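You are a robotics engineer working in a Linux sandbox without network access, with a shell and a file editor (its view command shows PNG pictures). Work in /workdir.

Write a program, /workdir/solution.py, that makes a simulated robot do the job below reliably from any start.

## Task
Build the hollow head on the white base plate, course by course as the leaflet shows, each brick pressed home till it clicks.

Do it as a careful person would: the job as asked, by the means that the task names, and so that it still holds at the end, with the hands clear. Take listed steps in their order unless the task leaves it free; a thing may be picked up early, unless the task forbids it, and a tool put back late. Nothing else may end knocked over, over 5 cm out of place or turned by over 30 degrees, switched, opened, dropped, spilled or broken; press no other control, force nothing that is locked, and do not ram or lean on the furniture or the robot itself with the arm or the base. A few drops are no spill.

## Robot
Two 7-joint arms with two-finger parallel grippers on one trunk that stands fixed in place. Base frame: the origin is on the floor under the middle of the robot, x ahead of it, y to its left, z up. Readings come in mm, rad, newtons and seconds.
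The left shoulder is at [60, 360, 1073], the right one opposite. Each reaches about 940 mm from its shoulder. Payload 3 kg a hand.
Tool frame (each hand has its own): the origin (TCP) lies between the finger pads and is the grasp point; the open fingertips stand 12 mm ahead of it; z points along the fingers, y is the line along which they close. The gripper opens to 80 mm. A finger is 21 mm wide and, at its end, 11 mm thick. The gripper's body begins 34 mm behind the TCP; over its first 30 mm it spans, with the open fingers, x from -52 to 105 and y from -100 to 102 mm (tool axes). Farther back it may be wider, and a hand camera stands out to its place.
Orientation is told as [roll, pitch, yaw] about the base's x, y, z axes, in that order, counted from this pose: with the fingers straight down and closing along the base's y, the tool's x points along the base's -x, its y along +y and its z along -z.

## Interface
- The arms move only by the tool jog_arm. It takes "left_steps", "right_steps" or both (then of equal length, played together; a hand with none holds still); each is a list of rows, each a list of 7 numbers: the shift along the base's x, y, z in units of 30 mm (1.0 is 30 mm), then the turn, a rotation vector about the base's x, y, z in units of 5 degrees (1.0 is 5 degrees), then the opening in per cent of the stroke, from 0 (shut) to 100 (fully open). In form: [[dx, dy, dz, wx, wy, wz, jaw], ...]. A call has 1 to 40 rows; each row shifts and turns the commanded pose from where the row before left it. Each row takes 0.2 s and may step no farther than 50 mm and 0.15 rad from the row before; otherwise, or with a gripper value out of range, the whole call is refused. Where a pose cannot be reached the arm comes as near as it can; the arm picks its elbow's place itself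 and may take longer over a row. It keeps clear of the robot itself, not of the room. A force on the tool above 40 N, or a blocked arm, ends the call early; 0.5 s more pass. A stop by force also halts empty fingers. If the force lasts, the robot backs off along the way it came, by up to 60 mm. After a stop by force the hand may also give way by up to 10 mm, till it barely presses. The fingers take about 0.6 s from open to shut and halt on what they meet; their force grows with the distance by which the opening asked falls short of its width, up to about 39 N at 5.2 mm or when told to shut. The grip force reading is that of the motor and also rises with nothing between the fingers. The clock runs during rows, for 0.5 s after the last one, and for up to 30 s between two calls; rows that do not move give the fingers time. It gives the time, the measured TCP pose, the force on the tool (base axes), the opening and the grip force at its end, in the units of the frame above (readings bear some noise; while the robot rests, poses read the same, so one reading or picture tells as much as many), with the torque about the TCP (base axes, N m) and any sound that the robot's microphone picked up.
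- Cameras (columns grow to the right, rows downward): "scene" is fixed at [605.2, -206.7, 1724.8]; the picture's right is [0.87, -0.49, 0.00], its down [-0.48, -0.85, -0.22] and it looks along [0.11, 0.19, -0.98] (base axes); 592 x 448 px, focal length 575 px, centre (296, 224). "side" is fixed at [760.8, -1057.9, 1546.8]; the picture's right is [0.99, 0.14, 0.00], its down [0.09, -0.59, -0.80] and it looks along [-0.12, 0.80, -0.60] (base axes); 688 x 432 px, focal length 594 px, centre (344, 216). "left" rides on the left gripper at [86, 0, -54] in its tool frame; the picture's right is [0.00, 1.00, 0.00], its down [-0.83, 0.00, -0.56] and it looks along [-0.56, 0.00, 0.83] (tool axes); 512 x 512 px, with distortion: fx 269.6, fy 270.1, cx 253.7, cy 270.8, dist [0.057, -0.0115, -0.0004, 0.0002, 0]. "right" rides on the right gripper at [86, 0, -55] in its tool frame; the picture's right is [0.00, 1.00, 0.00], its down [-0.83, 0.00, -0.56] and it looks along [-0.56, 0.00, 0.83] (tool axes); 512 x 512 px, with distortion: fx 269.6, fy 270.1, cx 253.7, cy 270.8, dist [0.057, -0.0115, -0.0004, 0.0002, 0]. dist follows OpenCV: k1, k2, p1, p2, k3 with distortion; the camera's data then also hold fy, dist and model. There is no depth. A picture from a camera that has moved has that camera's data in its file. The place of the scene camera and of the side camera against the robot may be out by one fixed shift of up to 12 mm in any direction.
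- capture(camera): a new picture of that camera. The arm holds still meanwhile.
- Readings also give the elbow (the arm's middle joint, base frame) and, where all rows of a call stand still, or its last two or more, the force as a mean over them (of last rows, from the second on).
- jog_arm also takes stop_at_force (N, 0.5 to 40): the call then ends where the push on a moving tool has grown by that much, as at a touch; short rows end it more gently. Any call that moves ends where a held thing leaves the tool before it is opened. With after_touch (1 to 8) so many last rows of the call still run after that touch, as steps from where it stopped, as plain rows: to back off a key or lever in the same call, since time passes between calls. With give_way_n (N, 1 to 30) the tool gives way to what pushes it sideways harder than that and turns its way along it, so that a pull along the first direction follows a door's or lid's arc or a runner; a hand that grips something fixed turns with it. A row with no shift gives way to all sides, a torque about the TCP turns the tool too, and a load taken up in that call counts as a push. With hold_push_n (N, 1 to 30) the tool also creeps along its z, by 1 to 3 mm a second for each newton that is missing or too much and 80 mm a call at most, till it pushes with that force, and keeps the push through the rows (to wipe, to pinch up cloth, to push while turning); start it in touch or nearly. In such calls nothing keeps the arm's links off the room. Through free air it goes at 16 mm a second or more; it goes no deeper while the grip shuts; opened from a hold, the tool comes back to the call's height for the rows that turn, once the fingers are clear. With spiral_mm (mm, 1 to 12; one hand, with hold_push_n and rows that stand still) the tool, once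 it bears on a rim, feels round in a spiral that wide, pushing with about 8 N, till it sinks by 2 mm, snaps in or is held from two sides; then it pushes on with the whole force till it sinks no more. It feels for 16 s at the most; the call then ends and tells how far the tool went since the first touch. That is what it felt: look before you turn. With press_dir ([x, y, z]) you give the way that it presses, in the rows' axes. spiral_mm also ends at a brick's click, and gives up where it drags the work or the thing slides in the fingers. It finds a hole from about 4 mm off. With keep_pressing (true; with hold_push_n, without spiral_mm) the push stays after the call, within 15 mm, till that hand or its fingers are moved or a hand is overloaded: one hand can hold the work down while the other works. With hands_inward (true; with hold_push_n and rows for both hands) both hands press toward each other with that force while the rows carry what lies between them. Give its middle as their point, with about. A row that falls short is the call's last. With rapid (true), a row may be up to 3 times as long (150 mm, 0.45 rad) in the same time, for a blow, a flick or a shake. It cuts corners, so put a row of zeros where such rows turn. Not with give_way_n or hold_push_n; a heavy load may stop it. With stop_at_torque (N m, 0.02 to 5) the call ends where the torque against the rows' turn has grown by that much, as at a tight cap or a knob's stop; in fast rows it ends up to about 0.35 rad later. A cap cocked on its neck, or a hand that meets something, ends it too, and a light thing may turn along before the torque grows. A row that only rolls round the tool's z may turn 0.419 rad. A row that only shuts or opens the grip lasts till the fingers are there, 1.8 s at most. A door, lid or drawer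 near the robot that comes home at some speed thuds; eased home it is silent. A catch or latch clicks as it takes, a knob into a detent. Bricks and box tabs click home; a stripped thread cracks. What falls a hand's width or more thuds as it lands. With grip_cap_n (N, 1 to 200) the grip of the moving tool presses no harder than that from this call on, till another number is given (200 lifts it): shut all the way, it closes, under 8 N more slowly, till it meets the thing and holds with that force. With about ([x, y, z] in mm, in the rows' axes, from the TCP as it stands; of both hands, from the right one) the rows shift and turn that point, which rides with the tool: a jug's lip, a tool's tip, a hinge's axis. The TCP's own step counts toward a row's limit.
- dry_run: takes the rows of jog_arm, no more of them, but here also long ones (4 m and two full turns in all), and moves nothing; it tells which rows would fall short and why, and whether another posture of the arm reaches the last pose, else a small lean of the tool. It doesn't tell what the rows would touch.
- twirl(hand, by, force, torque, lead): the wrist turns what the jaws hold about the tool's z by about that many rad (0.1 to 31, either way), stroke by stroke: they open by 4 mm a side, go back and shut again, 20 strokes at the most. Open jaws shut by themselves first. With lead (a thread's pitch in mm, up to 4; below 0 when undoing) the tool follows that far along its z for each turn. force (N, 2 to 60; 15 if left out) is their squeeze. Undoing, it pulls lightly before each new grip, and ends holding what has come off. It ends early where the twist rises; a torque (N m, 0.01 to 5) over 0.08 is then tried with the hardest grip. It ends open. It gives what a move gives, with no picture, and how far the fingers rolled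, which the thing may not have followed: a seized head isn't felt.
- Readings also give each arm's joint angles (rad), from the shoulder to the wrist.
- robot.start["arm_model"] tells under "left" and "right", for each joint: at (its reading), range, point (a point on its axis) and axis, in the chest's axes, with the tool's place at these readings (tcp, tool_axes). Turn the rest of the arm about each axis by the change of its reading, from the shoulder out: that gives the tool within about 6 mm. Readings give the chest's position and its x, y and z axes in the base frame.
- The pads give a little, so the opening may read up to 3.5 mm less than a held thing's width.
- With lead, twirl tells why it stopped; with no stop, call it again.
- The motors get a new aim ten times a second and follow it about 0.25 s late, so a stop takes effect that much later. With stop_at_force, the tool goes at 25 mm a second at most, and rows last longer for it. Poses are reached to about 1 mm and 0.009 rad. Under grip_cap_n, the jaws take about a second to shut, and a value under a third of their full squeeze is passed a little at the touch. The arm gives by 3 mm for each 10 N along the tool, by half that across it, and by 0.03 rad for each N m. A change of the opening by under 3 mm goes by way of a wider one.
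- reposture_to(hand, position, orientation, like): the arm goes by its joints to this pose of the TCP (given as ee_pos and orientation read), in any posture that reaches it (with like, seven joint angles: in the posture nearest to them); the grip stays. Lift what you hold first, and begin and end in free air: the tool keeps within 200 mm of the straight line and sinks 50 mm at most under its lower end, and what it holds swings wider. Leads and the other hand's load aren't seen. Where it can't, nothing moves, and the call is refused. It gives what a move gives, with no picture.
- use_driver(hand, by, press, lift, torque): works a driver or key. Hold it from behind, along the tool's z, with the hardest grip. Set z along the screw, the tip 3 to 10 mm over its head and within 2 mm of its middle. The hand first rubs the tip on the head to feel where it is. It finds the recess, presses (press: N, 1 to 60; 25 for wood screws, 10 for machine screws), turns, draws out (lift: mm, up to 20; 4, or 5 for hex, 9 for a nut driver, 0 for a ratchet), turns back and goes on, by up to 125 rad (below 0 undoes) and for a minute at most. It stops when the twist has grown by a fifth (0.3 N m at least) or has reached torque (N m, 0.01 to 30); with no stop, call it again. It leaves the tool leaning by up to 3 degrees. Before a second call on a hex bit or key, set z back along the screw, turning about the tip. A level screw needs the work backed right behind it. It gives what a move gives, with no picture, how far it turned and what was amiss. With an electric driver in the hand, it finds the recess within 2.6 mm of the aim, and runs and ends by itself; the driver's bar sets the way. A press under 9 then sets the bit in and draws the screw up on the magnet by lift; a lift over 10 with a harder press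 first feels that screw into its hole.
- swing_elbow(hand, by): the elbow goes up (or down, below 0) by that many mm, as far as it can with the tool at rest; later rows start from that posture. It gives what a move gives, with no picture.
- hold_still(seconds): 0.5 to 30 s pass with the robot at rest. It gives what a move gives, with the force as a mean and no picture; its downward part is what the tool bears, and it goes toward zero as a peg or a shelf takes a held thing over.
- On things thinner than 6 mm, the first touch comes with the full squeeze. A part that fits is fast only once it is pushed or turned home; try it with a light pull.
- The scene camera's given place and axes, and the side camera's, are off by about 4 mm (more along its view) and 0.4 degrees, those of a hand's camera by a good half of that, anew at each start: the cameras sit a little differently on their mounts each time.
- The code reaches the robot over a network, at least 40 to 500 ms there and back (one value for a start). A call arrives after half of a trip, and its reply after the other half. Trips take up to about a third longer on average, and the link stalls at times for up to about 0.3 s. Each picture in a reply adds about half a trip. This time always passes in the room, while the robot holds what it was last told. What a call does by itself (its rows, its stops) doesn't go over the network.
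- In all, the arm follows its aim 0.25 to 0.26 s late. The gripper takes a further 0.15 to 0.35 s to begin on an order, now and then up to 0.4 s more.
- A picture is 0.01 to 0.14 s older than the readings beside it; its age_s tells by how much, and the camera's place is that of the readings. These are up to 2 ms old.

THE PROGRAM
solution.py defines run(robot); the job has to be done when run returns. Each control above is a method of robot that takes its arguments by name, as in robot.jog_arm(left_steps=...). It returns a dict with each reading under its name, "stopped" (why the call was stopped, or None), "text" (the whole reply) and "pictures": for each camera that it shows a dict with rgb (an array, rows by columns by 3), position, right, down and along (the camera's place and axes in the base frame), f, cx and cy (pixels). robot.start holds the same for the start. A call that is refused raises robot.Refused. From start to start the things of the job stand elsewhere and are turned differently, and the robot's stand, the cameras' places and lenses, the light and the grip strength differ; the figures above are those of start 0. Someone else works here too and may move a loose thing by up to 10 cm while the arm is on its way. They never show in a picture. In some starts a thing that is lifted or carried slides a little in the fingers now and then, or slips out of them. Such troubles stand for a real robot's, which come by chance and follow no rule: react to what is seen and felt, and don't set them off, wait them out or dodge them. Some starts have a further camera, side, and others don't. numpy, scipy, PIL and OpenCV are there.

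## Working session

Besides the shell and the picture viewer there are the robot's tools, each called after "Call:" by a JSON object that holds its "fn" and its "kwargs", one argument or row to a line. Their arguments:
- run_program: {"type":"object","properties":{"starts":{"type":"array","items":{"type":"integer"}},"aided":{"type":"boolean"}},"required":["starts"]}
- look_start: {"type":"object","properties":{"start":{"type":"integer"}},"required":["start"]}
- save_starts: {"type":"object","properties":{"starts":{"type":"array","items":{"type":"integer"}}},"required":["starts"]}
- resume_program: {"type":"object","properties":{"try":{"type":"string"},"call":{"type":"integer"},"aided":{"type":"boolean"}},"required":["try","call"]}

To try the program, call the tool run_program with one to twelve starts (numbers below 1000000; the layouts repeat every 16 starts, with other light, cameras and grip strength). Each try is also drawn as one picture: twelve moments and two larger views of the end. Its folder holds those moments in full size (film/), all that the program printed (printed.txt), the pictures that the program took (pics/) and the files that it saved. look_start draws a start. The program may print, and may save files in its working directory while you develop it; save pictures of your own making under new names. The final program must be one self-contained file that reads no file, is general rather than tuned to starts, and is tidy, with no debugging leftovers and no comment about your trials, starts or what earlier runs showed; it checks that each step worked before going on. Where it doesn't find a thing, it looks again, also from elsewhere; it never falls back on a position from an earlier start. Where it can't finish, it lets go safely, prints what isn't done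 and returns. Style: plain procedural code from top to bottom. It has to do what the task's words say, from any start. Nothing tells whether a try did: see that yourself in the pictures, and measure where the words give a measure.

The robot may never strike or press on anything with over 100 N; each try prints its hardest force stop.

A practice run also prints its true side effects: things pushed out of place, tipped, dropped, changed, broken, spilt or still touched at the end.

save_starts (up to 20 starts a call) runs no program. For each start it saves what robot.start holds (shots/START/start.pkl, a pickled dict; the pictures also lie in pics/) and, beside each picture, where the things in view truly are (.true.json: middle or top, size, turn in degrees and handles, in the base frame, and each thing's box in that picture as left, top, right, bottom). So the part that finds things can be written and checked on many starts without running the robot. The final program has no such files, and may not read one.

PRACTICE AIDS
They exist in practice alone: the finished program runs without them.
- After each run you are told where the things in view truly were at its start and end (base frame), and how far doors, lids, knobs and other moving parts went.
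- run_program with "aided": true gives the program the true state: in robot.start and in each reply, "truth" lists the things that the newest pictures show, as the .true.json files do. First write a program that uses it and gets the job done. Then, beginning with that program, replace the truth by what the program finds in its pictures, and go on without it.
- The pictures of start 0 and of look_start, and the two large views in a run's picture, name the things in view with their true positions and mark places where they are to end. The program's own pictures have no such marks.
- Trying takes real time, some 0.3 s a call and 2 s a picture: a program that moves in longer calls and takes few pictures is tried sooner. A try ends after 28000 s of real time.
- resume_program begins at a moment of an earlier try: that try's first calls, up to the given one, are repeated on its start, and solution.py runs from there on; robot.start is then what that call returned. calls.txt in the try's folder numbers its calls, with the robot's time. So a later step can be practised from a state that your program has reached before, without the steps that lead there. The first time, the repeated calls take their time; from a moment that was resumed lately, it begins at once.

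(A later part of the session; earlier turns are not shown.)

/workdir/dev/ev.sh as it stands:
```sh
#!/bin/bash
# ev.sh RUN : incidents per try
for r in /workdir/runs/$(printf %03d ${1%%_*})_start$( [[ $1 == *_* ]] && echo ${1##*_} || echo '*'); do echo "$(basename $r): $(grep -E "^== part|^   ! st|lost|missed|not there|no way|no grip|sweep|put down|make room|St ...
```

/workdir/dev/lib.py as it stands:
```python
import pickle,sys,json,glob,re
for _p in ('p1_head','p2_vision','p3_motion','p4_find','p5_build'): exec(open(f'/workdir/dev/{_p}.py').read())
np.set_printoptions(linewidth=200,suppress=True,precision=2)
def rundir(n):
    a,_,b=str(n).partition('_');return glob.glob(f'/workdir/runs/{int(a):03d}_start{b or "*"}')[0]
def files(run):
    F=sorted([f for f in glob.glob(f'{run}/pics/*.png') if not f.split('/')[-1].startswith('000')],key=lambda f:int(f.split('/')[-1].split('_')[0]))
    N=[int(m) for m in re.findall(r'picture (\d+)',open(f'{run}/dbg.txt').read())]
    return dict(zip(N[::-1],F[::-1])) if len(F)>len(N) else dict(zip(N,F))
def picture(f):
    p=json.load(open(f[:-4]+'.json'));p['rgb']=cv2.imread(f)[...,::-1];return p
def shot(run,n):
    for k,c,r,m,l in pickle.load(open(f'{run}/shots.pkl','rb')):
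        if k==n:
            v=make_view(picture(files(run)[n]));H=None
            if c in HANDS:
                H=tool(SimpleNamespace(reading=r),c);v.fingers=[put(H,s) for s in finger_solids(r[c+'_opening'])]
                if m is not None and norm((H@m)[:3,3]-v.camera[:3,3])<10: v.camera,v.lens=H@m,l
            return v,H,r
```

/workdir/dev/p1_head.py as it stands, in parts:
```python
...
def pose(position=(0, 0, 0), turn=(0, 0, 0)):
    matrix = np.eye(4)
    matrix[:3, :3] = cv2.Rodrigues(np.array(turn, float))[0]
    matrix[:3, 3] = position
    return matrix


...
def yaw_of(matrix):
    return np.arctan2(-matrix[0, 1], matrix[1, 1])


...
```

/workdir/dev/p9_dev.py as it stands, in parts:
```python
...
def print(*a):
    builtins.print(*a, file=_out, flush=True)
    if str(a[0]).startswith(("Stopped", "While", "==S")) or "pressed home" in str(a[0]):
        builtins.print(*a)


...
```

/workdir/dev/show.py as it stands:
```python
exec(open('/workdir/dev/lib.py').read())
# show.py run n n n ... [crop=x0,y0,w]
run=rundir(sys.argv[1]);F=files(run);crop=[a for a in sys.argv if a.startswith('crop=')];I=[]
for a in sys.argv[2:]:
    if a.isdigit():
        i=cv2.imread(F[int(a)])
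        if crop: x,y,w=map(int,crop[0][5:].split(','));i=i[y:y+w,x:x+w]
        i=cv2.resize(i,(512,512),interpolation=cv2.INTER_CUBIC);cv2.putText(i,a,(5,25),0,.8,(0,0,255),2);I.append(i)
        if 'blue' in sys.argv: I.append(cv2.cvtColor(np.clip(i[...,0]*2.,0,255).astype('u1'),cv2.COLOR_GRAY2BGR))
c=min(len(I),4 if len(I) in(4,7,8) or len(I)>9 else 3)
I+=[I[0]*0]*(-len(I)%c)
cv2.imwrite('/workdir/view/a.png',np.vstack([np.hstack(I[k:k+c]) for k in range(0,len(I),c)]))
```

View /workdir/view/a.png

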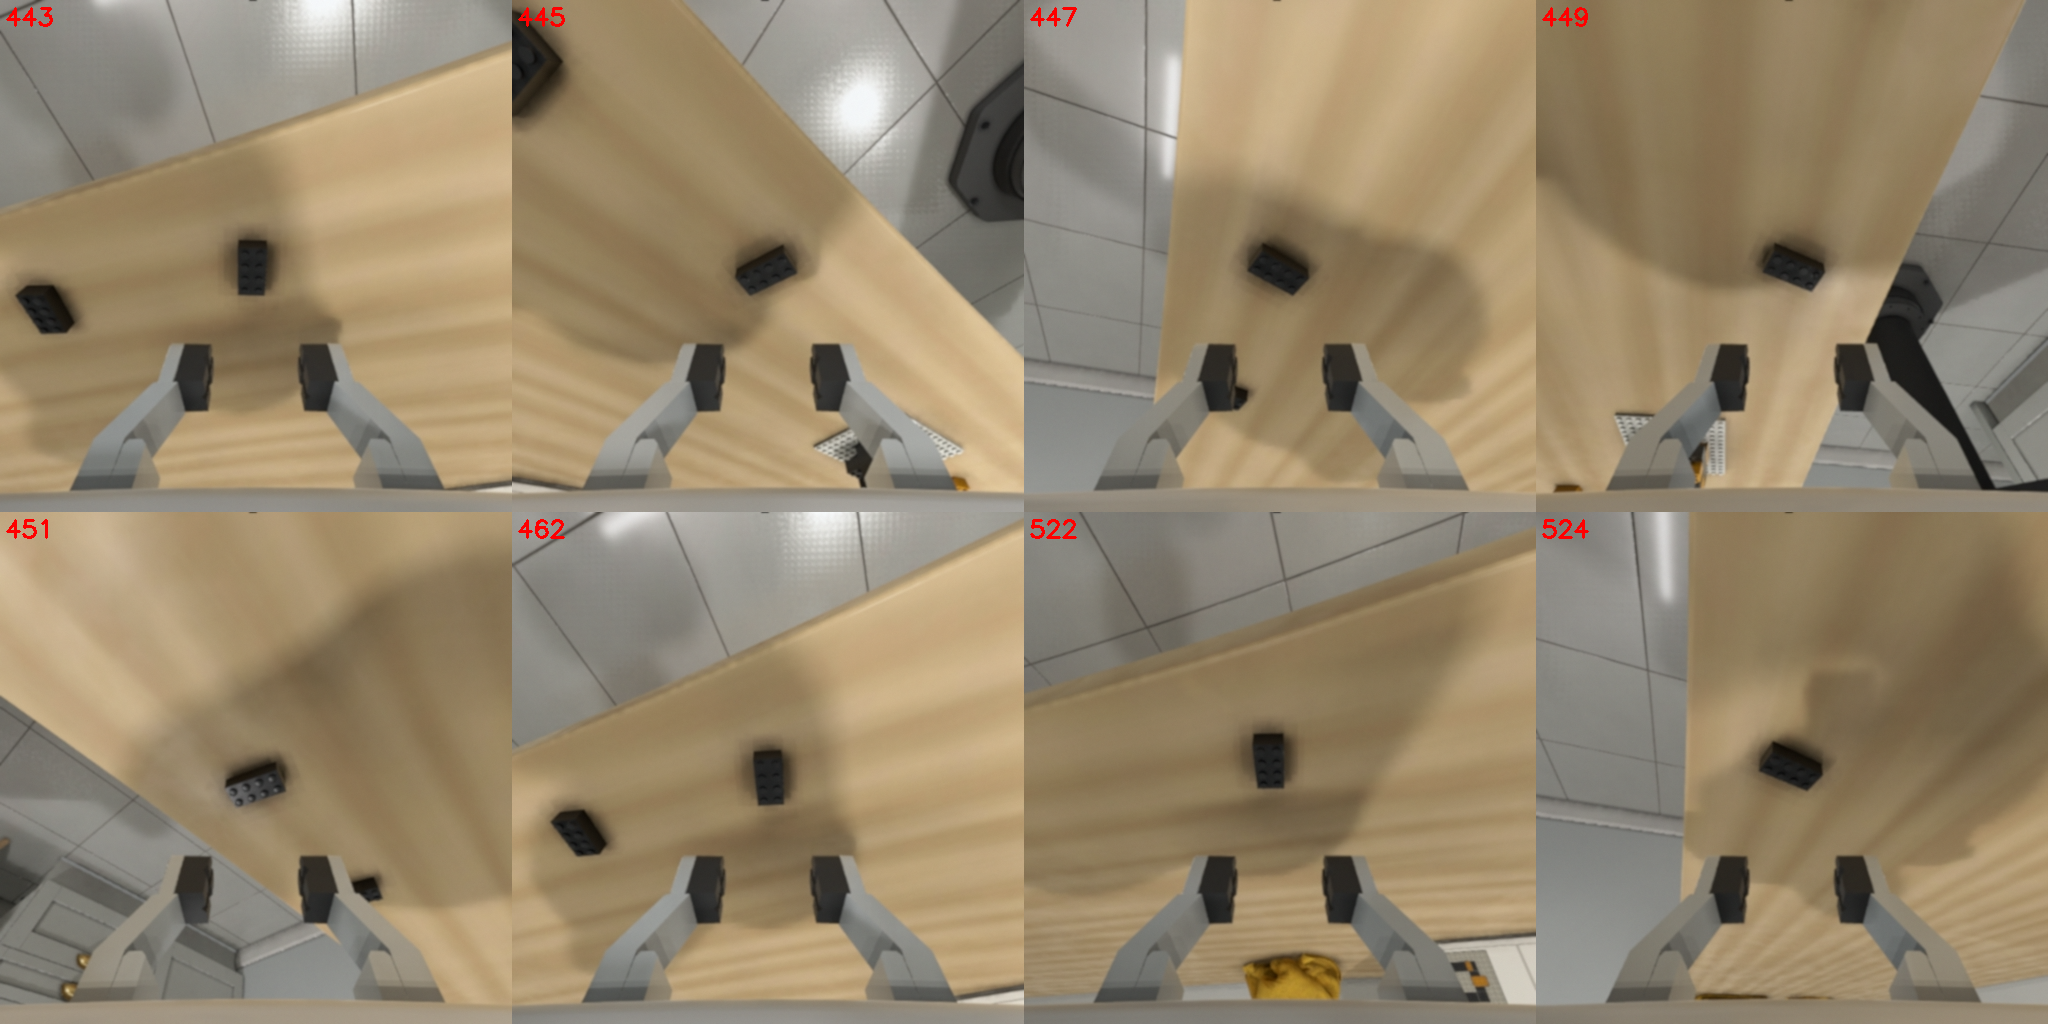

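```bash
cd /workdir/dev; python3 - <<'E'
import re
s=open('lib.py').read()
s=s.replace("if m is not None and norm((H@m)[:3,3]-v.camera[:3,3])<10: v.camera,v.lens=H@m,l","if m is not None and c==pickle.load(open(f'{run}/state0.pkl','rb'))['hand']: v.camera,v.lens=H@m,l")
open('lib.py','w').write(s)
E
for n in 443 445 447 462 481 522; do python3 u7.py 21_2:$n VERB=1; done; python3 - <<'E'
exec(open('/workdir/dev/lib.py').read())
run=rundir('21_2')
for n in (443,447,481):
    v,H,r=shot(run,n); print(inv(H)@v.camera, v.lens)
st=pickle.load(open(f'{run}/state0.pkl','rb'));print(st['mount'],st['lens'])
E
grep adjust /workdir/runs/021_start*/dbg.txt | awk -F: '{a[$1]=$2} END{for(k in a) print a[k]}'
```

```text
fit 7 0 black 4 1.4606740391583544
fit 3 0 black 4 1.4507700237052765
fit 3 1.5 black 4 1.7513639301696151
{(3, 1.5): 1} err nan nan miss ['21_2:443']
nan [] []
fit 7 0 black 4 1.7294801373674091
fit 3 0 black 4 1.375462426804319
fit 3 1.5 black 4 2.2087211969514025
{} err nan nan miss ['21_2:445']
nan [] []
fit 7 0 black 4 1.6833124104736596
fit 3 0 black 4 1.6490039381968769
fit 3 1.5 black 4 1.7502987409266932
{} err nan nan miss ['21_2:447']
nan [] []
fit 7 0 black 4 1.386456069543399
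fit 3 0 black 4 1.386456069543399
fit 3 1.5 black 4 1.6682683882816434
{(3, 1.5): 1} err nan nan miss ['21_2:462']
nan [] []
fit 7 0 black 4 1.357804984308451
fit 3 0 black 4 1.1929094129232143
fit 3 1.5 black 4 2.8184242812147673
{(3, 0): 1} err [-2.19  0.44] [0. 0.] miss []
1.19 [(1.19, '21_2:481', (3, 0))] []
fit 7 0 black 4 1.649209290085169
fit 3 0 black 4 1.6291808052447998
fit 3 1.5 black 4 1.7382538400780403
{} err nan nan miss ['21_2:522']
nan [] []
[[ -0.     0.83   0.56 -86.38]
 [  1.     0.    -0.    -0.48]
 [ -0.     0.56  -0.83  54.07]
 [  0.     0.     0.     1.  ]] [269.6  270.1  253.7  270.8    0.06  -0.01  -0.     0.     0.  ]
[[ -0.     0.83   0.56 -85.77]
 [  1.     0.    -0.    -0.65]
 [ -0.     0.56  -0.83  54.17]
 [  0.     0.     0.     1.  ]] [269.6  270.1  253.7  270.8    0.06  -0.01  -0.     0.     0.  ]
[[ -0.     0.83   0.56 -86.46]
 [  1.     0.     0.     0.34]
 [  0.     0.56  -0.83  54.08]
 [  0.     0.     0.     1.  ]] [269.6  270.1  253.7  270.8    0.06  -0.01  -0.     0.     0.  ]
[[  0.     0.83   0.56 -87.07]
 [  1.    -0.     0.     0.51]
 [  0.     0.56  -0.83  56.86]
 [  0.     0.     0.     1.  ]] [269.11 269.61 253.08 270.75   0.06  -0.01  -0.     0.     0.  ]
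  adjust [1.58 0.21 0.51] [ 0.25 -3.72  2.52] -0.5068690500355567 [-0.47 -0.85] [-0.07  0.04] [566.48  76.68 743.12] 30.61 0.266
  adjust [ 1.35  0.18 -2.04] [0.39 1.21 5.25] -0.1809005420617651 [-0.62 -0.05] [ 0.1  -0.04] [675.83 111.05 743.12] 136.41 0.26
  adjust [ 1.23 -2.23  0.2 ] [ 4.46 -1.98  4.7 ] -0.11697817623399967 [-0.22 -1.  ] [ 0.01 -0.13] [624.42 -19.9  743.14] 85.8 0.212
  adjust [-0.79 -1.15 -2.03] [5.51 0.76 1.85] -0.15543356086107904 [-0.85 -0.64] [-0.07  0.03] [659.25 126.68 743.21] 132.72 0.233
  adjust [ 0.19 -1.37 -0.03] [ 1.27  5.22 -0.64] 0.47300236050155997 [-0.36 -0.02] [ 0.04 -0.08] [602.28  27.62 743.54] 165.58 0.318
  adjust [-3.18  0.97  1.59] [0.87 0.83 0.37] -0.16542489725922305 [ 0.26 -0.98] [-0.11  0.04] [636.58 -99.66 743.27] 136.84 0.27
  adjust [-2.57 -0.87  0.56] [-0.68 -1.45 -2.79] -0.14375318120909208 [-0.85  0.02] [-0.02  0.01] [654.23 -64.79 743.53] 125.56 0.266
  adjust [-1.29 -0.29  0.64] [ 0.06 -2.8  -1.93] -0.46757344634659515 [0.22 0.27] [ 0.04 -0.22] [591.3  -85.53 743.51] 114.23 0.283
  adjust [-2.14  1.22  1.34] [-2.78  3.15  1.37] -0.058360676907799426 [-0.55 -0.15] [0.02 0.04] [552.2   -0.26 743.21] 139.11 0.297
  adjust [-0.77 -0.08 -0.8 ] [-2.75  2.92  2.54] 0.06404339036416018 [-1.09 -0.18] [ 0.   -0.04] [551.94 -11.99 743.47] 0.51 0.292
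  adjust [-1.73 -0.19  2.97] [-3.18  3.68  1.87] -0.04091077792428698 [-0.78 -0.77] [-0.05  0.05] [569.6   83.51 743.2 ] 36.47 0.252
numpy/_core/fromnumeric.py:3860: RuntimeWarning: Mean of empty slice.
  return _methods._mean(a, axis=axis, dtype=dtype,
numpy/_core/_methods.py:144: RuntimeWarning: invalid value encountered in scalar divide
  ret = ret.dtype.type(ret / rcount)
numpy/_core/_methods.py:222: RuntimeWarning: Degrees of freedom <= 0 for slice
  ret = _var(a, axis=axis, dtype=dtype, out=out, ddof=ddof,
numpy/_core/_methods.py:180: RuntimeWarning: invalid value encountered in divide
  arrmean = um.true_divide(arrmean, div, out=arrmean,
numpy/_core/_methods.py:214: RuntimeWarning: invalid value encountered in scalar divide
  ret = ret.dtype.type(ret / rcount)
numpy/_core/fromnumeric.py:3860: RuntimeWarning: Mean of empty slice.
  return _methods._mean(a, axis=axis, dtype=dtype,
numpy/_core/_methods.py:144: RuntimeWarning: invalid value encountered in scalar divide
  ret = ret.dtype.type(ret / rcount)
numpy/_core/_methods.py:222: RuntimeWarning: Degrees of freedom <= 0 for slice
  ret = _var(a, axis=axis, dtype=dtype, out=out, ddof=ddof,
numpy/_core/_methods.py:180: RuntimeWarning: invalid value encountered in divide
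  arrmean = um.true_divide(arrmean, div, out=arrmean,
numpy/_core/_methods.py:214: RuntimeWarning: invalid value encountered in scalar divide
  ret = ret.dtype.type(ret / rcount)
numpy/_core/fromnumeric.py:3860: RuntimeWarning: Mean of empty slice.
  return _methods._mean(a, axis=axis, dtype=dtype,
numpy/_core/_methods.py:144: RuntimeWarning: invalid value encountered in scalar divide
  ret = ret.dtype.type(ret / rcount)
numpy/_core/_methods.py:222: RuntimeWarning: Degrees of freedom <= 0 for slice
  ret = _var(a, axis=axis, dtype=dtype, out=out, ddof=ddof,
numpy/_core/_methods.py:180: RuntimeWarning: invalid value encountered in divide
  arrmean = um.true_divide(arrmean, div, out=arrmean,
numpy/_core/_methods.py:214: RuntimeWarning: invalid value encountered in scalar divide
  ret = ret.dtype.type(ret / rcount)
numpy/_core/fromnumeric.py:3860: RuntimeWarning: Mean of empty slice.
  return _methods._mean(a, axis=axis, dtype=dtype,
numpy/_core/_methods.py:144: RuntimeWarning: invalid value encountered in scalar divide
  ret = ret.dtype.type(ret / rcount)
numpy/_core/_methods.py:222: RuntimeWarning: Degrees of freedom <= 0 for slice
  ret = _var(a, axis=axis, dtype=dtype, out=out, ddof=ddof,
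numpy/_core/_methods.py:180: RuntimeWarning: invalid value encountered in divide
  arrmean = um.true_divide(arrmean, div, out=arrmean,
numpy/_core/_methods.py:214: RuntimeWarning: invalid value encountered in scalar divide
  ret = ret.dtype.type(ret / rcount)
numpy/_core/fromnumeric.py:3860: RuntimeWarning: Mean of empty slice.
  return _methods._mean(a, axis=axis, dtype=dtype,
numpy/_core/_methods.py:144: RuntimeWarning: invalid value encountered in scalar divide
  ret = ret.dtype.type(ret / rcount)
numpy/_core/_methods.py:222: RuntimeWarning: Degrees of freedom <= 0 for slice
  ret = _var(a, axis=axis, dtype=dtype, out=out, ddof=ddof,
numpy/_core/_methods.py:180: RuntimeWarning: invalid value encountered in divide
  arrmean = um.true_divide(arrmean, div, out=arrmean,
numpy/_core/_methods.py:214: RuntimeWarning: invalid value encountered in scalar divide
  ret = ret.dtype.type(ret / rcount)
```

```bash
cd /workdir/dev; sed -n '/== part 15/,$p' /workdir/runs/021_start4/dbg.txt | grep -vE "^(left|right)_|short|settled" | cut -c1-160 | head -30; python3 - <<'E'
exec(open('/workdir/dev/lib.py').read())
run=rundir('21_4')
st=pickle.load(open(f'{run}/state15.pkl','rb'));job=SimpleNamespace(**st)
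print(job.hand,job.plate[:3,3],np.degrees(yaw_of(job.plate)),[(b.colour,b.length,b.pose[:2,3]) for b in job.loose])
E
```

```text
== part 15 black 4 call 442 t 711.3 loose 3 13:27:15
  picture 444 left
  seen black 4 [292.25 237.78] 23.2 0.3
  gripped left 34.0 14.8 20.0 [  3.07  -0.06 -16.6 ]
  put down at [326.18 238.76 739.92]
   ! stopped in row 12 (left hand): the force on the tool changed by as much as was asked; the commanded pose now lies on the row's line, as far along as the to
  picture 454 left
  seen black 4 [325.74 238.58] 25.5 0.41
  gripped left 34.0 14.9 19.4 [ -0.38  -0.68 -14.58]
  put down at [326.18 238.76 739.92]
  picture 466 left
  seen black 4 [327.25 238.97] 24.8 0.36
  gripped left 34.0 14.8 20.1 [  0.38  -0.05 -15.58]
  put down at [326.18 238.76 739.92]
  picture 479 left
  seen black 4 [326.4  239.29] 24.8 0.47
  gripped left 34.0 14.9 20.4 [ -0.04  -0.85 -14.88]
  put down at [326.18 238.76 739.92]
  picture 492 left
  seen black 4 [325.47 239.28] 24.0 0.21
  gripped left 34.0 15.0 20.4 [ -0.21   0.55 -15.28]
  put down at [326.18 238.76 739.92]
  picture 502 left
  seen black 4 [326.2  239.16] 24.0 0.24
  gripped left 34.0 14.9 19.6 [  0.44   0.61 -15.28]
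  put down at [326.18 238.76 739.92]
  picture 511 left
  seen black 4 [325.86 238.12] 24.8 0.34
  gripped left 34.0 15.1 20.2 [ -0.32   0.55 -15.58]
  put down at [326.18 238.76 739.92]
left [564.14  82.79 743.12] 27.800140647946797 [('yellow', 3, array([605.37, 195.05])), ('yellow', 3, array([462.62, 189.77])), ('black', 4, array([292.3 , 238.03]))]
```

```bash
cd /workdir/dev; ./ev.sh 21_9; grep -n -B22 -A25 "left the tool\|lost it" /workdir/runs/021_start9/dbg.txt | grep -vE "^[0-9]+.(left|right)_" | cut -c1-200 | head -90
```

```text
021_start9: [0] short [2] short short [3] short short [6] short short [7]   sweep short [8] short short [9] short short short [12] put [14] short short put short short    ! stopped in row 17 (left hand): the held thing left the tool; the commanded pose is now the measured one None   lost it short put short [15]   sweep short short short short short   sweep short short short short short short short   sweep short short short short short short short Stopped: no black 2 x 4 brick could be taken. short 15 of 18 bricks are pressed home. 
401-    off [-0.41 -0.81  3.22] [ 0.31  3.04 -1.54] [-0.4 -0.2  0.4] [654.57 128.04]
402-  picture 384 left
403-   settled 5 [-0.22 -0.14  0.21] [1.71 4.13 0.  ]
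404-    press [-0.55  0.3  -4.  ] [-0.1   0.25  1.19] [0.   0.   0.99] [-0.77  0.17  7.45]
405-    press [-1.77  0.8  -8.  ] [-0.16  0.03  0.89] [-1.8  -5.55  2.  ] [ 0.14  2.04 12.67]
406-   ! None click
407-    press [ -2.85   1.58 -12.  ] [-0.22 -0.04 -0.21] [-1.99 -8.37  2.01] [-0.86  0.41 18.19]
408-    eased [-0.71  0.77  0.09] [ 0.11 -0.09  0.41]
409-== part 14 black 4 call 396 t 667.5 loose 4 13:25:19
410-   short [ 2.6   2.   -2.4   0.01 -0.   -0.  ] 
411-   short [ 2.07  2.43 -1.17 -0.   -0.    0.01] 
412-  picture 399 right
413-  seen black 4 [801.09 -56.39] 27.0 0.32
414-   settled 0 [-0.21  0.61 -0.57] [1.94 0.5  0.65]
415-  gripped right 34.0 14.4 44.0 [ -3.32   0.72 -16.76]
416-  put down at [737.09 -12.29 740.01]
417-   short [ 0.5  -0.9   3.11 -0.    0.   -0.  ] 
418-   short [ 3.29 -0.49 -2.19 -0.   -0.   -0.  ] 
419-  picture 409 left
420-  seen black 4 [737.45 -11.98] 32.2 0.25
421-   settled 2 [-0.05  0.32 -0.19] [-1.06  1.69  4.87]
422-  gripped left 34.0 14.5 44.1 [  0.09   0.3  -15.69]
423:   ! stopped in row 17 (left hand): the held thing left the tool; the commanded pose is now the measured one None
424:  lost it
425-  picture 417 left
426-   short [-2.39 -0.91  1.73  0.   -0.   -0.  ] 
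427-  picture 420 right
428-  seen black 4 [839.22 -96.87] 10.5 0.2
429-   settled 2 [ 0.62  0.43 -0.37] [-4.13  0.81 -4.58]
430-  gripped right 34.0 14.5 43.8 [ -2.94   0.14 -16.95]
431-  put down at [737.09 -12.29 740.01]
432-   short [-3.57 -0.51 -0.1  -0.   -0.    0.  ] 
433-  picture 432 left
434-  seen black 4 [740.77 -10.43] 19.5 0.3
435-   settled 2 [0.07 0.77 0.01] [-0.67  1.88 -3.66]
436-  gripped left 34.0 14.3 43.9 [  0.26   0.61 -15.39]
437-  picture 439 left
438-   plate [-0.65  1.03 -0.13] [ 1.57 -0.59  0.32] [1.   1.   1.   1.   0.85] 331 0.22
439-  plate [654.91 129.2 ] -48.88 end -0.7400000000000038
440-  picture 444 left
441-   plate [ 0.56 -0.44 -0.02] [-0.98 -0.71 -0.35] [1.   1.   1.   0.   0.99] 254 0.16
442-    off [-0.6  -1.72  1.7 ] [ 2.5  -1.77  5.49] [-1.16  0.95  4.61] [654.95 128.5 ]
443-  picture 446 left
444-   plate [-0.06  0.17  0.2 ] [-1.12 -0.8   0.56] [1.   1.   1.   0.   0.99] 248 0.16
445-    off [-0.99  0.45  1.68] [ 1.34 -0.32 -4.07] [ 0.29 -0.28  1.77] [655.04 128.65]
446-  picture 448 left
447-   plate [0.43 0.3  0.07] [-0.66 -0.57 -1.98] [1.   1.   1.   0.   0.99] 252 0.13
448-    off [-0.26 -0.04  1.42] [ 2.37  1.19 -0.09] [-0.04  0.09  0.35] [655.54 128.52]
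449-    press [-0.56  0.25 -4.  ] [-0.16 -0.09  1.5 ] [ 0.56 -2.17 -0.09] [-0.19  0.37  8.07]
```

```bash
cd /workdir/dev; ./ev.sh 21_11; sed -n '/== part 15/,$p' /workdir/runs/021_start11/dbg.txt | grep -vE "^(left|right)_|short|settled" | cut -c1-160 | head -70
```

```text
021_start11: short short [0] short short [1] gone gone gone gone gone short short short [3] short short [4] short short short [5] short [8] short put short short short short [9] short put [10] short short short put short short short short [11] short [13]   sweep short [14] short short short put short short [15] gone   sweep short short short short short short   sweep short short gone   sweep short short short gone Stopped: no black 2 x 4 brick could be taken. short 15 of 18 bricks are pressed home. 
== part 15 black 4 call 477 t 879.0 loose 3 13:30:11
  picture 479 left
   not there
  sweep
   detour 0 110 0
  picture 481 scene
  picture 482 side
  picture 484 left
  picture 486 left
  picture 488 left
  picture 490 left
  picture 492 left
  picture 495 right
  picture 497 right
  picture 500 left
  sweep
  picture 502 scene
  picture 503 side
  picture 505 left
  picture 507 left
  picture 509 left
  picture 511 left
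   not there
  sweep
   detour 0 110 0
  picture 513 scene
  picture 514 side
  picture 516 left
  picture 518 left
  picture 520 left
  picture 522 left
   not there
Stopped: no black 2 x 4 brick could be taken.
   detour 0 110 0
Not done: step 8, black 2 x 4 brick.
Not done: step 9, yellow 2 x 3 brick.
Not done: step 9, yellow 2 x 3 brick.
15 of 18 bricks are pressed home.
```

```bash
cd /workdir/dev; python3 show.py 21_11 479 481 509 511; cp /workdir/view/a.png /workdir/view/b.png; python3 u7.py 21_11:479 VERB=1 2>/dev/null;python3 u7.py 21_11:511 VERB=1 2>/dev/null; grep picture /workdir/runs/021_start9/dbg.txt | tail -32 | tr '\n' ' '
```

```text
{} err nan nan miss ['21_11:479']
nan [] []
{} err nan nan miss ['21_11:511']
nan [] []
  picture 446 left   picture 448 left   picture 458 scene   picture 459 side   picture 461 left   picture 463 left   picture 465 left   picture 467 left   picture 469 left   picture 471 left   picture 474 right   picture 477 left   picture 479 scene   picture 480 side   picture 482 left   picture 484 left   picture 486 left   picture 488 left   picture 490 left   picture 492 left   picture 495 right   picture 498 left   picture 500 scene   picture 501 side   picture 503 left   picture 505 left   picture 507 left   picture 509 left   picture 511 left   picture 513 left   picture 516 right   picture 519 left 
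```

View /workdir/view/b.png

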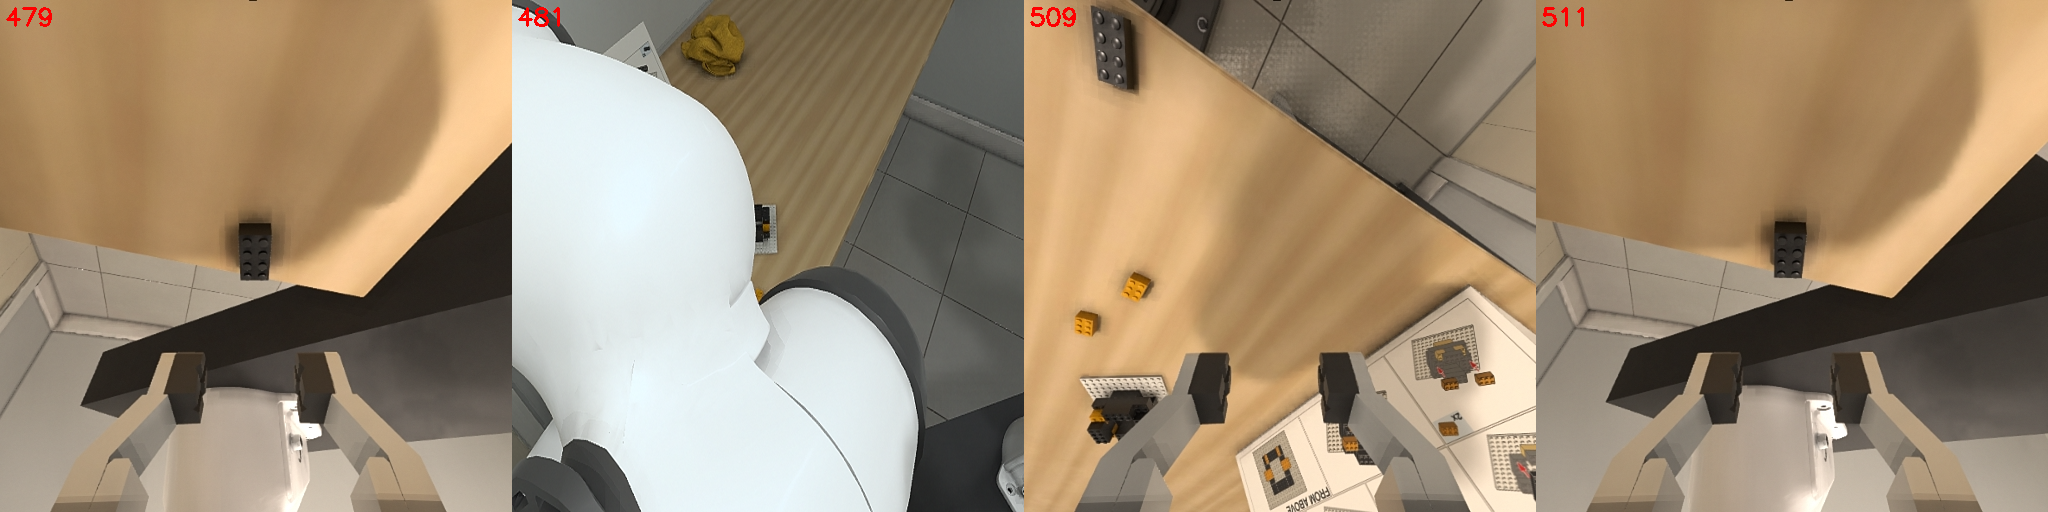

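```bash
cd /workdir/dev; python3 show.py 21_9 417 439 458 461 463 465 467 469; grep -i -E "drop|fell|slip|tipp|side" /workdir/runs/021_start9/printed.txt | head; ls /workdir/runs/021_start9/film | head -20
```

```text
00_0s.png
01_35s.png
02_75s.png
03_123s.png
04_178s.png
05_251s.png
06_334s.png
07_461s.png
08_605s.png
09_746s.png
10_842s.png
11_927s.png
```

View /workdir/view/a.png

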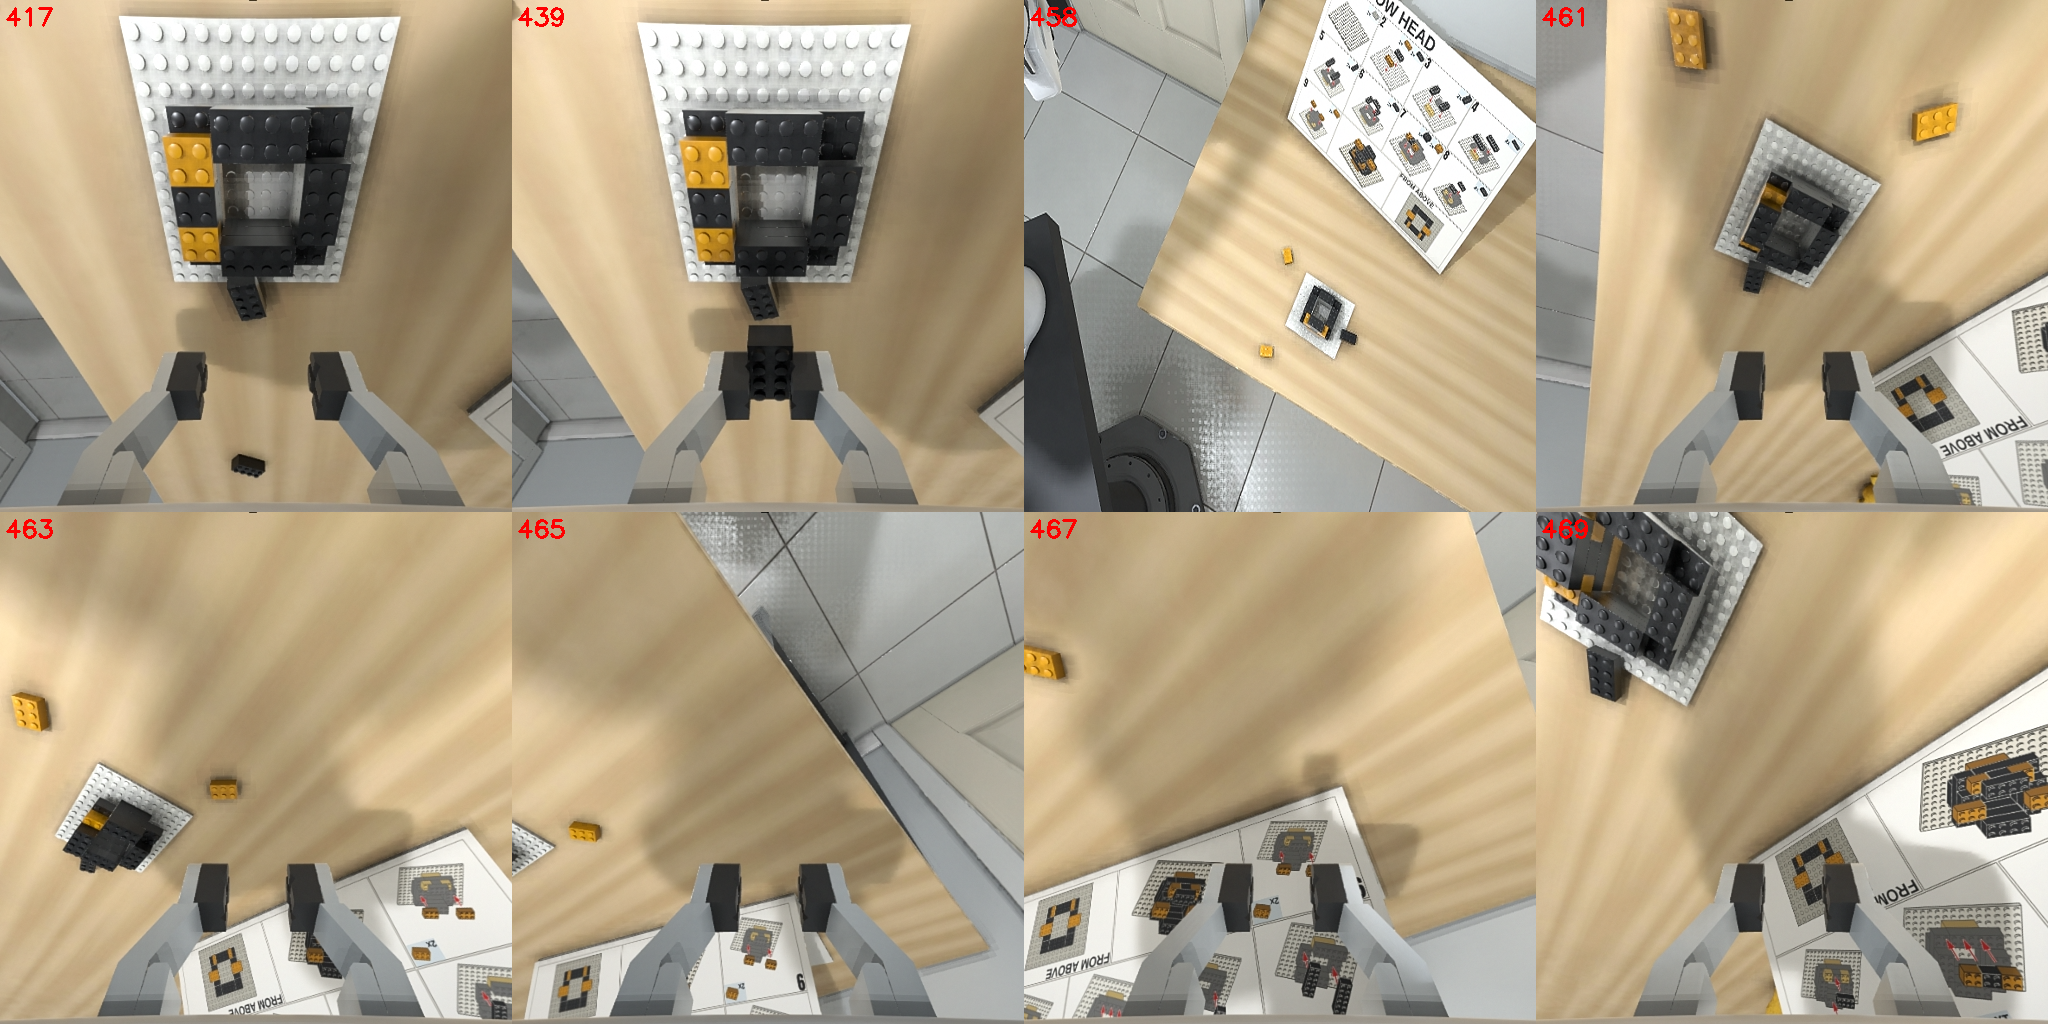

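```bash
cd /workdir/runs; grep -l "left the tool\|lost it" */dbg.txt; for r in 021_start7 021_start8; do echo; echo $r; grep -n -B8 -A9 "left the tool\|lost it" $r/dbg.txt | grep -vE "^[0-9]+.(left|right)_" | cut -c1-170; done; grep -h " end " 02[01]*/dbg.txt | awk '{print $NF}' | sort -g | awk '{a[NR]=$1} END{print NR; for(i=1;i<=8;i++) printf "%s ", a[i]; print ""; for(i=NR-8;i<=NR;i++) printf "%s ", a[i]}'; grep -c "end None" 02[01]*/dbg.txt
```

```text
021_start7/dbg.txt
021_start8/dbg.txt
021_start9/dbg.txt

021_start7
341-   short [ 2.4  -2.58 -0.99 -0.    0.    0.  ] 
342-   short [ 4.05  3.33  0.21 -0.   -0.   -0.  ] 
343-  picture 331 left
344-  seen black 4 [ 643.61 -145.05] 141.8 0.64
345-   short [ 3.11  2.75  1.21 -0.    0.   -0.  ] 
346-   short [ 2.11  1.55  1.81 -0.    0.   -0.  ] 
347-   settled 5 [ 0.61 -0.55 -0.29] [-1.57  1.24 -2.59]
348-  gripped left 34.0 14.5 42.6 [  0.82  -0.09 -15.69]
349:   ! stopped in row 14 (left hand): the held thing left the tool; the commanded pose is now the measured one None
350-   short [-22.45  63.99   0.11  -0.     0.     0.54] 
351:  lost it
352-  picture 342 left
353-   short [-2.52  0.27 -2.49  0.    0.   -0.  ] 
354-  picture 344 left
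355-  seen black 4 [626.1  -89.66] 170.2 0.49
356-   settled 0 [ 0.3   0.44 -0.19] [ 0.    0.   -4.17]
357-  gripped left 34.0 14.6 42.3 [  0.24   0.39 -15.69]
358-  picture 349 left
359-   plate [0.03 2.24 0.03] [-0.07  0.61 -2.51] [1.   1.   1.   1.   0.86] 344 0.16
360-  plate [551.93   1.13] -39.28 end 0.49999999999999734

021_start8
516-  sweep
517-   short [ 0.7  2.7  1.7 -0.   0.   0. ] 
518-  picture 510 scene
519-  picture 511 side
520-  picture 513 right
521-  seen black 4 [455.85  89.02] 84.8 0.5
522-   settled 2 [-0.95 -0.28 -0.37] [-3.7   3.36  3.17]
523-  gripped right 34.0 14.9 31.0 [ -0.51   0.76 -15.76]
524:   ! stopped in row 15 (right hand): the held thing left the tool; the commanded pose is now the measured one None
525-   short [109.32 -93.35  -0.27   0.     0.    -1.17] 
526:  lost it
527-  picture 521 right
528-  sweep
529-  picture 523 scene
530-  picture 524 side
531-  picture 526 right
532-  seen black 4 [518.36  34.92] 46.5 0.53
533-   settled 1 [-0.44  0.12 -0.17] [-1.38 -1.45  0.58]
534-  gripped right 34.0 14.6 31.2 [ -0.22   0.37 -15.67]
535-  picture 532 right
269
-2.260000000000005 -2.180000000000005 -1.7800000000000047 -0.7400000000000038 -0.5800000000000036 -0.5400000000000036 -0.5000000000000036 -0.5000000000000036 
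1.179999999999998 1.219999999999998 1.259999999999998 1.299999999999998 1.3799999999999981 1.5399999999999983 1.6599999999999984 1.8599999999999985 1.8599999999999985 020_start12/dbg.txt:0
020_start14/dbg.txt:0
020_start3/dbg.txt:0
020_start5/dbg.txt:0
021_start0/dbg.txt:0
021_start1/dbg.txt:0
021_start10/dbg.txt:0
021_start11/dbg.txt:0
021_start13/dbg.txt:0
021_start15/dbg.txt:0
021_start2/dbg.txt:0
021_start4/dbg.txt:0
021_start6/dbg.txt:0
021_start7/dbg.txt:0
021_start8/dbg.txt:0
021_start9/dbg.txt:0
```

```bash
cd /workdir/runs; sed -n 410,420p 021_start9/calls.txt | cut -c1-300; head -20 021_start9/printed.txt | cut -c1-300; python3 - <<'E'
import re,glob,numpy as np
S=[]
for f in glob.glob('/workdir/runs/021_*/dbg.txt'):
    if '13' in f.split('start')[1]: continue
    for l in open(f):
        m=re.match(r'\s+short \[(.*?)\]',l)
        if m: S.append([float(x) for x in m.group(1).split()])
S=np.array(S);n=np.linalg.norm(S[:,:3],axis=1);print(len(S),np.percentile(n,[50,75,90,95,99,100]).round(1))
S=[]
for f in glob.glob('/workdir/runs/020_*/dbg.txt'):
    for l in open(f):
        m=re.match(r'\s+short \[(.*?)\]',l)
        if m: S.append([float(x) for x in m.group(1).split()])
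S=np.array(S);n=np.linalg.norm(S[:,:3],axis=1);print(len(S),np.percentile(n,[50,75,90,95,99,100]).round(1))
E
grep -c short 020*/dbg.txt 021*/dbg.txt; grep -n "short" 020_start5/solution.py
```

```text
410 703.9 s jog_arm
411 707.2 s jog_arm
412 708.3 s jog_arm
413 709.4 s jog_arm
414 711.1 s jog_arm
415 715.6 s jog_arm
416 717.5 s jog_arm
417 717.8 s capture
418 722.6 s jog_arm
419 727.3 s jog_arm
420 727.5 s capture
Stopped: no black 2 x 4 brick could be taken.
15 of 18 bricks are pressed home.
206 [  3.6   4.3   5.    6.2   8.3 143.8]
14 [4.2 4.8 5.  5.3 5.6 5.7]
020_start12/dbg.txt:9
020_start14/dbg.txt:0
020_start3/dbg.txt:5
020_start5/dbg.txt:0
021_start0/dbg.txt:20
021_start1/dbg.txt:4
021_start10/dbg.txt:17
021_start11/dbg.txt:45
021_start13/dbg.txt:9
021_start15/dbg.txt:3
021_start2/dbg.txt:32
021_start4/dbg.txt:3
021_start6/dbg.txt:4
021_start7/dbg.txt:24
021_start8/dbg.txt:15
021_start9/dbg.txt:39
521:    if norm(left[:3]) > 3 or norm(left[3:]) > 0.03: print("   short", left, job.reading["text"][-300:] if free else "")  #DBG
1105:    """Where the builder cannot get at all seats, drags the plate the shortest way to a place where it can."""
```

```bash
cd /workdir/dev; python3 - <<'E'
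import cv2,glob,numpy as np
I=[]
for s in range(16):
    f=glob.glob(f'/workdir/shots/{s}/pics/*side.png')
    i=cv2.resize(cv2.imread(f[0]),(480,300)) if f else np.zeros((300,480,3),'u1')
    cv2.putText(i,str(s),(5,25),0,.8,(0,0,255),2);I.append(i)
cv2.imwrite('/workdir/view/b.png',np.vstack([np.hstack(I[k:k+4]) for k in range(0,16,4)]))
E
for r in /workdir/runs/021_*; do echo -n "$(basename $r): "; grep -h " end " $r/dbg.txt | awk '{printf "%.1f ", $NF}'; echo; done; sed -n '/== part 4/,/== part 5/p' /workdir/runs/021_start1/dbg.txt | grep -E "off|end|gripped|put|seen" | cut -c1-110 | awk 'NR<16 || (NR>28 && NR<38) || NR>52'
```

```text
021_start0: 0.6 0.4 0.4 0.3 0.7 0.7 0.5 0.6 0.5 -0.1 0.4 0.5 0.7 -0.1 0.7 1.3 0.3 0.7 
021_start1: -0.5 -0.0 -0.3 0.4 -1.8 -0.0 0.3 0.5 -0.4 0.9 0.1 0.2 0.1 0.6 0.2 0.1 -0.0 -0.0 0.3 0.0 
021_start10: 0.7 0.2 0.3 -0.5 0.7 0.2 0.4 1.2 0.2 0.3 0.7 0.5 0.9 0.2 0.7 0.3 0.3 0.3 
021_start11: 0.7 0.7 0.3 -0.1 0.2 0.3 0.1 0.0 0.1 -0.2 0.1 0.4 0.6 -0.3 0.1 
021_start13: 
021_start15: -0.5 0.2 0.5 0.0 0.8 0.3 0.1 -0.1 0.1 0.0 0.3 -0.1 -0.1 0.1 0.2 0.1 0.5 0.4 
021_start2: 0.5 0.3 0.2 0.9 0.3 0.1 -0.0 0.3 0.3 -0.1 0.1 -0.0 0.1 0.2 -0.1 
021_start4: 0.5 0.2 0.3 0.1 -0.1 0.3 0.5 1.1 0.3 0.2 -0.3 -0.6 0.0 0.3 0.1 
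021_start6: 0.4 0.1 0.2 -0.1 0.1 0.3 0.3 -0.2 0.4 0.0 0.7 0.4 -0.4 -0.1 0.2 0.3 0.1 0.7 
021_start7: 0.0 0.7 -0.2 -0.3 0.1 0.5 0.6 0.5 0.1 0.7 0.5 -0.2 0.4 0.6 0.4 1.7 0.5 1.0 
021_start8: 0.1 0.4 0.7 1.5 -0.1 0.7 -0.1 0.6 -0.1 -2.2 -2.3 0.3 0.5 0.1 0.3 0.9 0.3 -0.1 0.6 -0.1 0.7 0.9 0.2 0.2 0.3 
021_start9: 0.7 -0.1 0.1 0.5 0.5 0.7 0.5 0.0 0.3 0.5 0.2 0.9 0.3 -0.3 -0.7 
  seen black 6 [723.52  -7.75] 156.0 0.39
  gripped right 34.0 14.5 33.4 [  5.58   0.46 -15.08]
  plate [623.82 -18.91] -94.47 end -1.7800000000000047
    off [1.42 3.33 1.68] [-2.13 -2.75 -3.01] [-0.11  1.05  2.65] [624.58 -19.53]
    off [ 0.12 -0.38  1.75] [-1.77 -2.13 -2.71] [-0.8  -0.7   4.29] [624.59 -19.26]
    off [ 0.21 -0.29  1.69] [-2.31 -2.44 -2.95] [-0.07 -0.12  2.62] [624.56 -19.25]
    off [-0.34  0.64  1.81] [ 5.17 -1.59  5.85] [-0.31 -0.68  2.34] [624.89 -19.42]
    off [0.45 0.44 1.76] [-0.17  3.22 -0.91] [-0.42 -0.68  3.01] [624.96 -18.65]
    off [-0.56  0.12  1.75] [-0.49  3.16 -0.57] [-0.66 -0.75  3.13] [625.22 -19.03]
    off [-0.45 -0.25  1.77] [ 0.22  3.42 -0.52] [ 0.1  -0.28  2.66] [624.94 -18.91]
    off [0.28 0.34 1.76] [ 1.72 -3.89 -1.73] [ 0.03 -0.19  2.46] [624.93 -18.58]
    off [-0.78  0.09  1.78] [ 2.12 -4.2  -0.87] [ 0.24 -0.19  2.56] [624.95 -18.44]
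    off [0.73 0.04 1.71] [-1.97  2.93 -0.13] [-0.11 -0.88  4.42] [625.06 -17.98]
    off [-0.69 -0.38  1.75] [-1.22  4.75 -1.37] [-0.31  0.47  2.54] [624.33 -18.61]
    off [ 0.3  -0.06  1.73] [ 1.41 -3.67 -1.4 ] [-0.02 -0.42  2.27] [624.41 -18.78]
  plate [624.63 -18.63] -94.2 end -0.020000000000003126
    off [3.18 1.85 1.66] [-4.21 -4.64  3.8 ] [0.16 0.43 2.37] [624.13 -18.71]
    off [-0.26 -0.6   1.81] [-4.45 -2.29 -4.93] [-0.41 -0.57  3.02] [624.03 -19.06]
    off [0.3  0.15 1.72] [ 0.97 -0.86  2.49] [-0.82 -0.59  3.08] [623.59 -18.83]
    off [-0.74  0.06  1.7 ] [ 0.58 -1.52  2.98] [-0.92 -0.76  4.26] [623.91 -18.7 ]
    off [0.41 0.17 1.71] [ 0.67 -2.62 -5.39] [-0.4  -0.75  3.75] [624.05 -18.5 ]
    off [ 0.15 -0.39  1.75] [ 1.29 -1.1  -6.29] [-0.08  0.46  2.08] [623.48 -19.28]
    off [-0.36 -0.16  1.74] [ 1.13 -2.32  2.8 ] [-0.36 -0.63  3.23] [623.75 -19.09]
    off [-0.59  0.55  1.84] [-0.37  5.15  2.42] [0.25 0.15 2.51] [623.86 -18.94]
    off [0.18 0.07 1.68] [-0.15 -2.49 -4.06] [ 0.64 -0.46  3.46] [624.57 -17.01]
    off [-0.97 -0.38  1.72] [-0.68 -0.27 -5.  ] [-0.79 -0.41  3.47] [623.9  -16.88]
  put down at [ 596.85 -128.3   739.94]
  seen black 6 [ 596.54 -127.65] 80.2 0.27
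  seen black 6 [ 553.05 -108.8 ] 156.0 0.36
  gripped right 34.0 14.8 33.8 [  6.57  -0.24 -15.16]
  plate [623.62 -16.64] -94.41 end 0.2599999999999971
    off [3.65 3.69 1.64] [-4.31 -7.57 -9.82] [-0.07 -0.69  2.56] [623.97 -16.76]
    off [0.19 0.3  1.83] [ 3.49 -5.2  -9.15] [-0.82 -0.56  4.21] [624.12 -16.22]
    off [ 0.15 -0.53  1.79] [1.26 4.86 0.17] [-0.08 -0.12  2.53] [624.17 -16.17]
    off [0.03 0.02 1.4 ] [-0.53 -1.83 -1.88] [-0.14  0.39  2.54] [624.46 -15.88]
```

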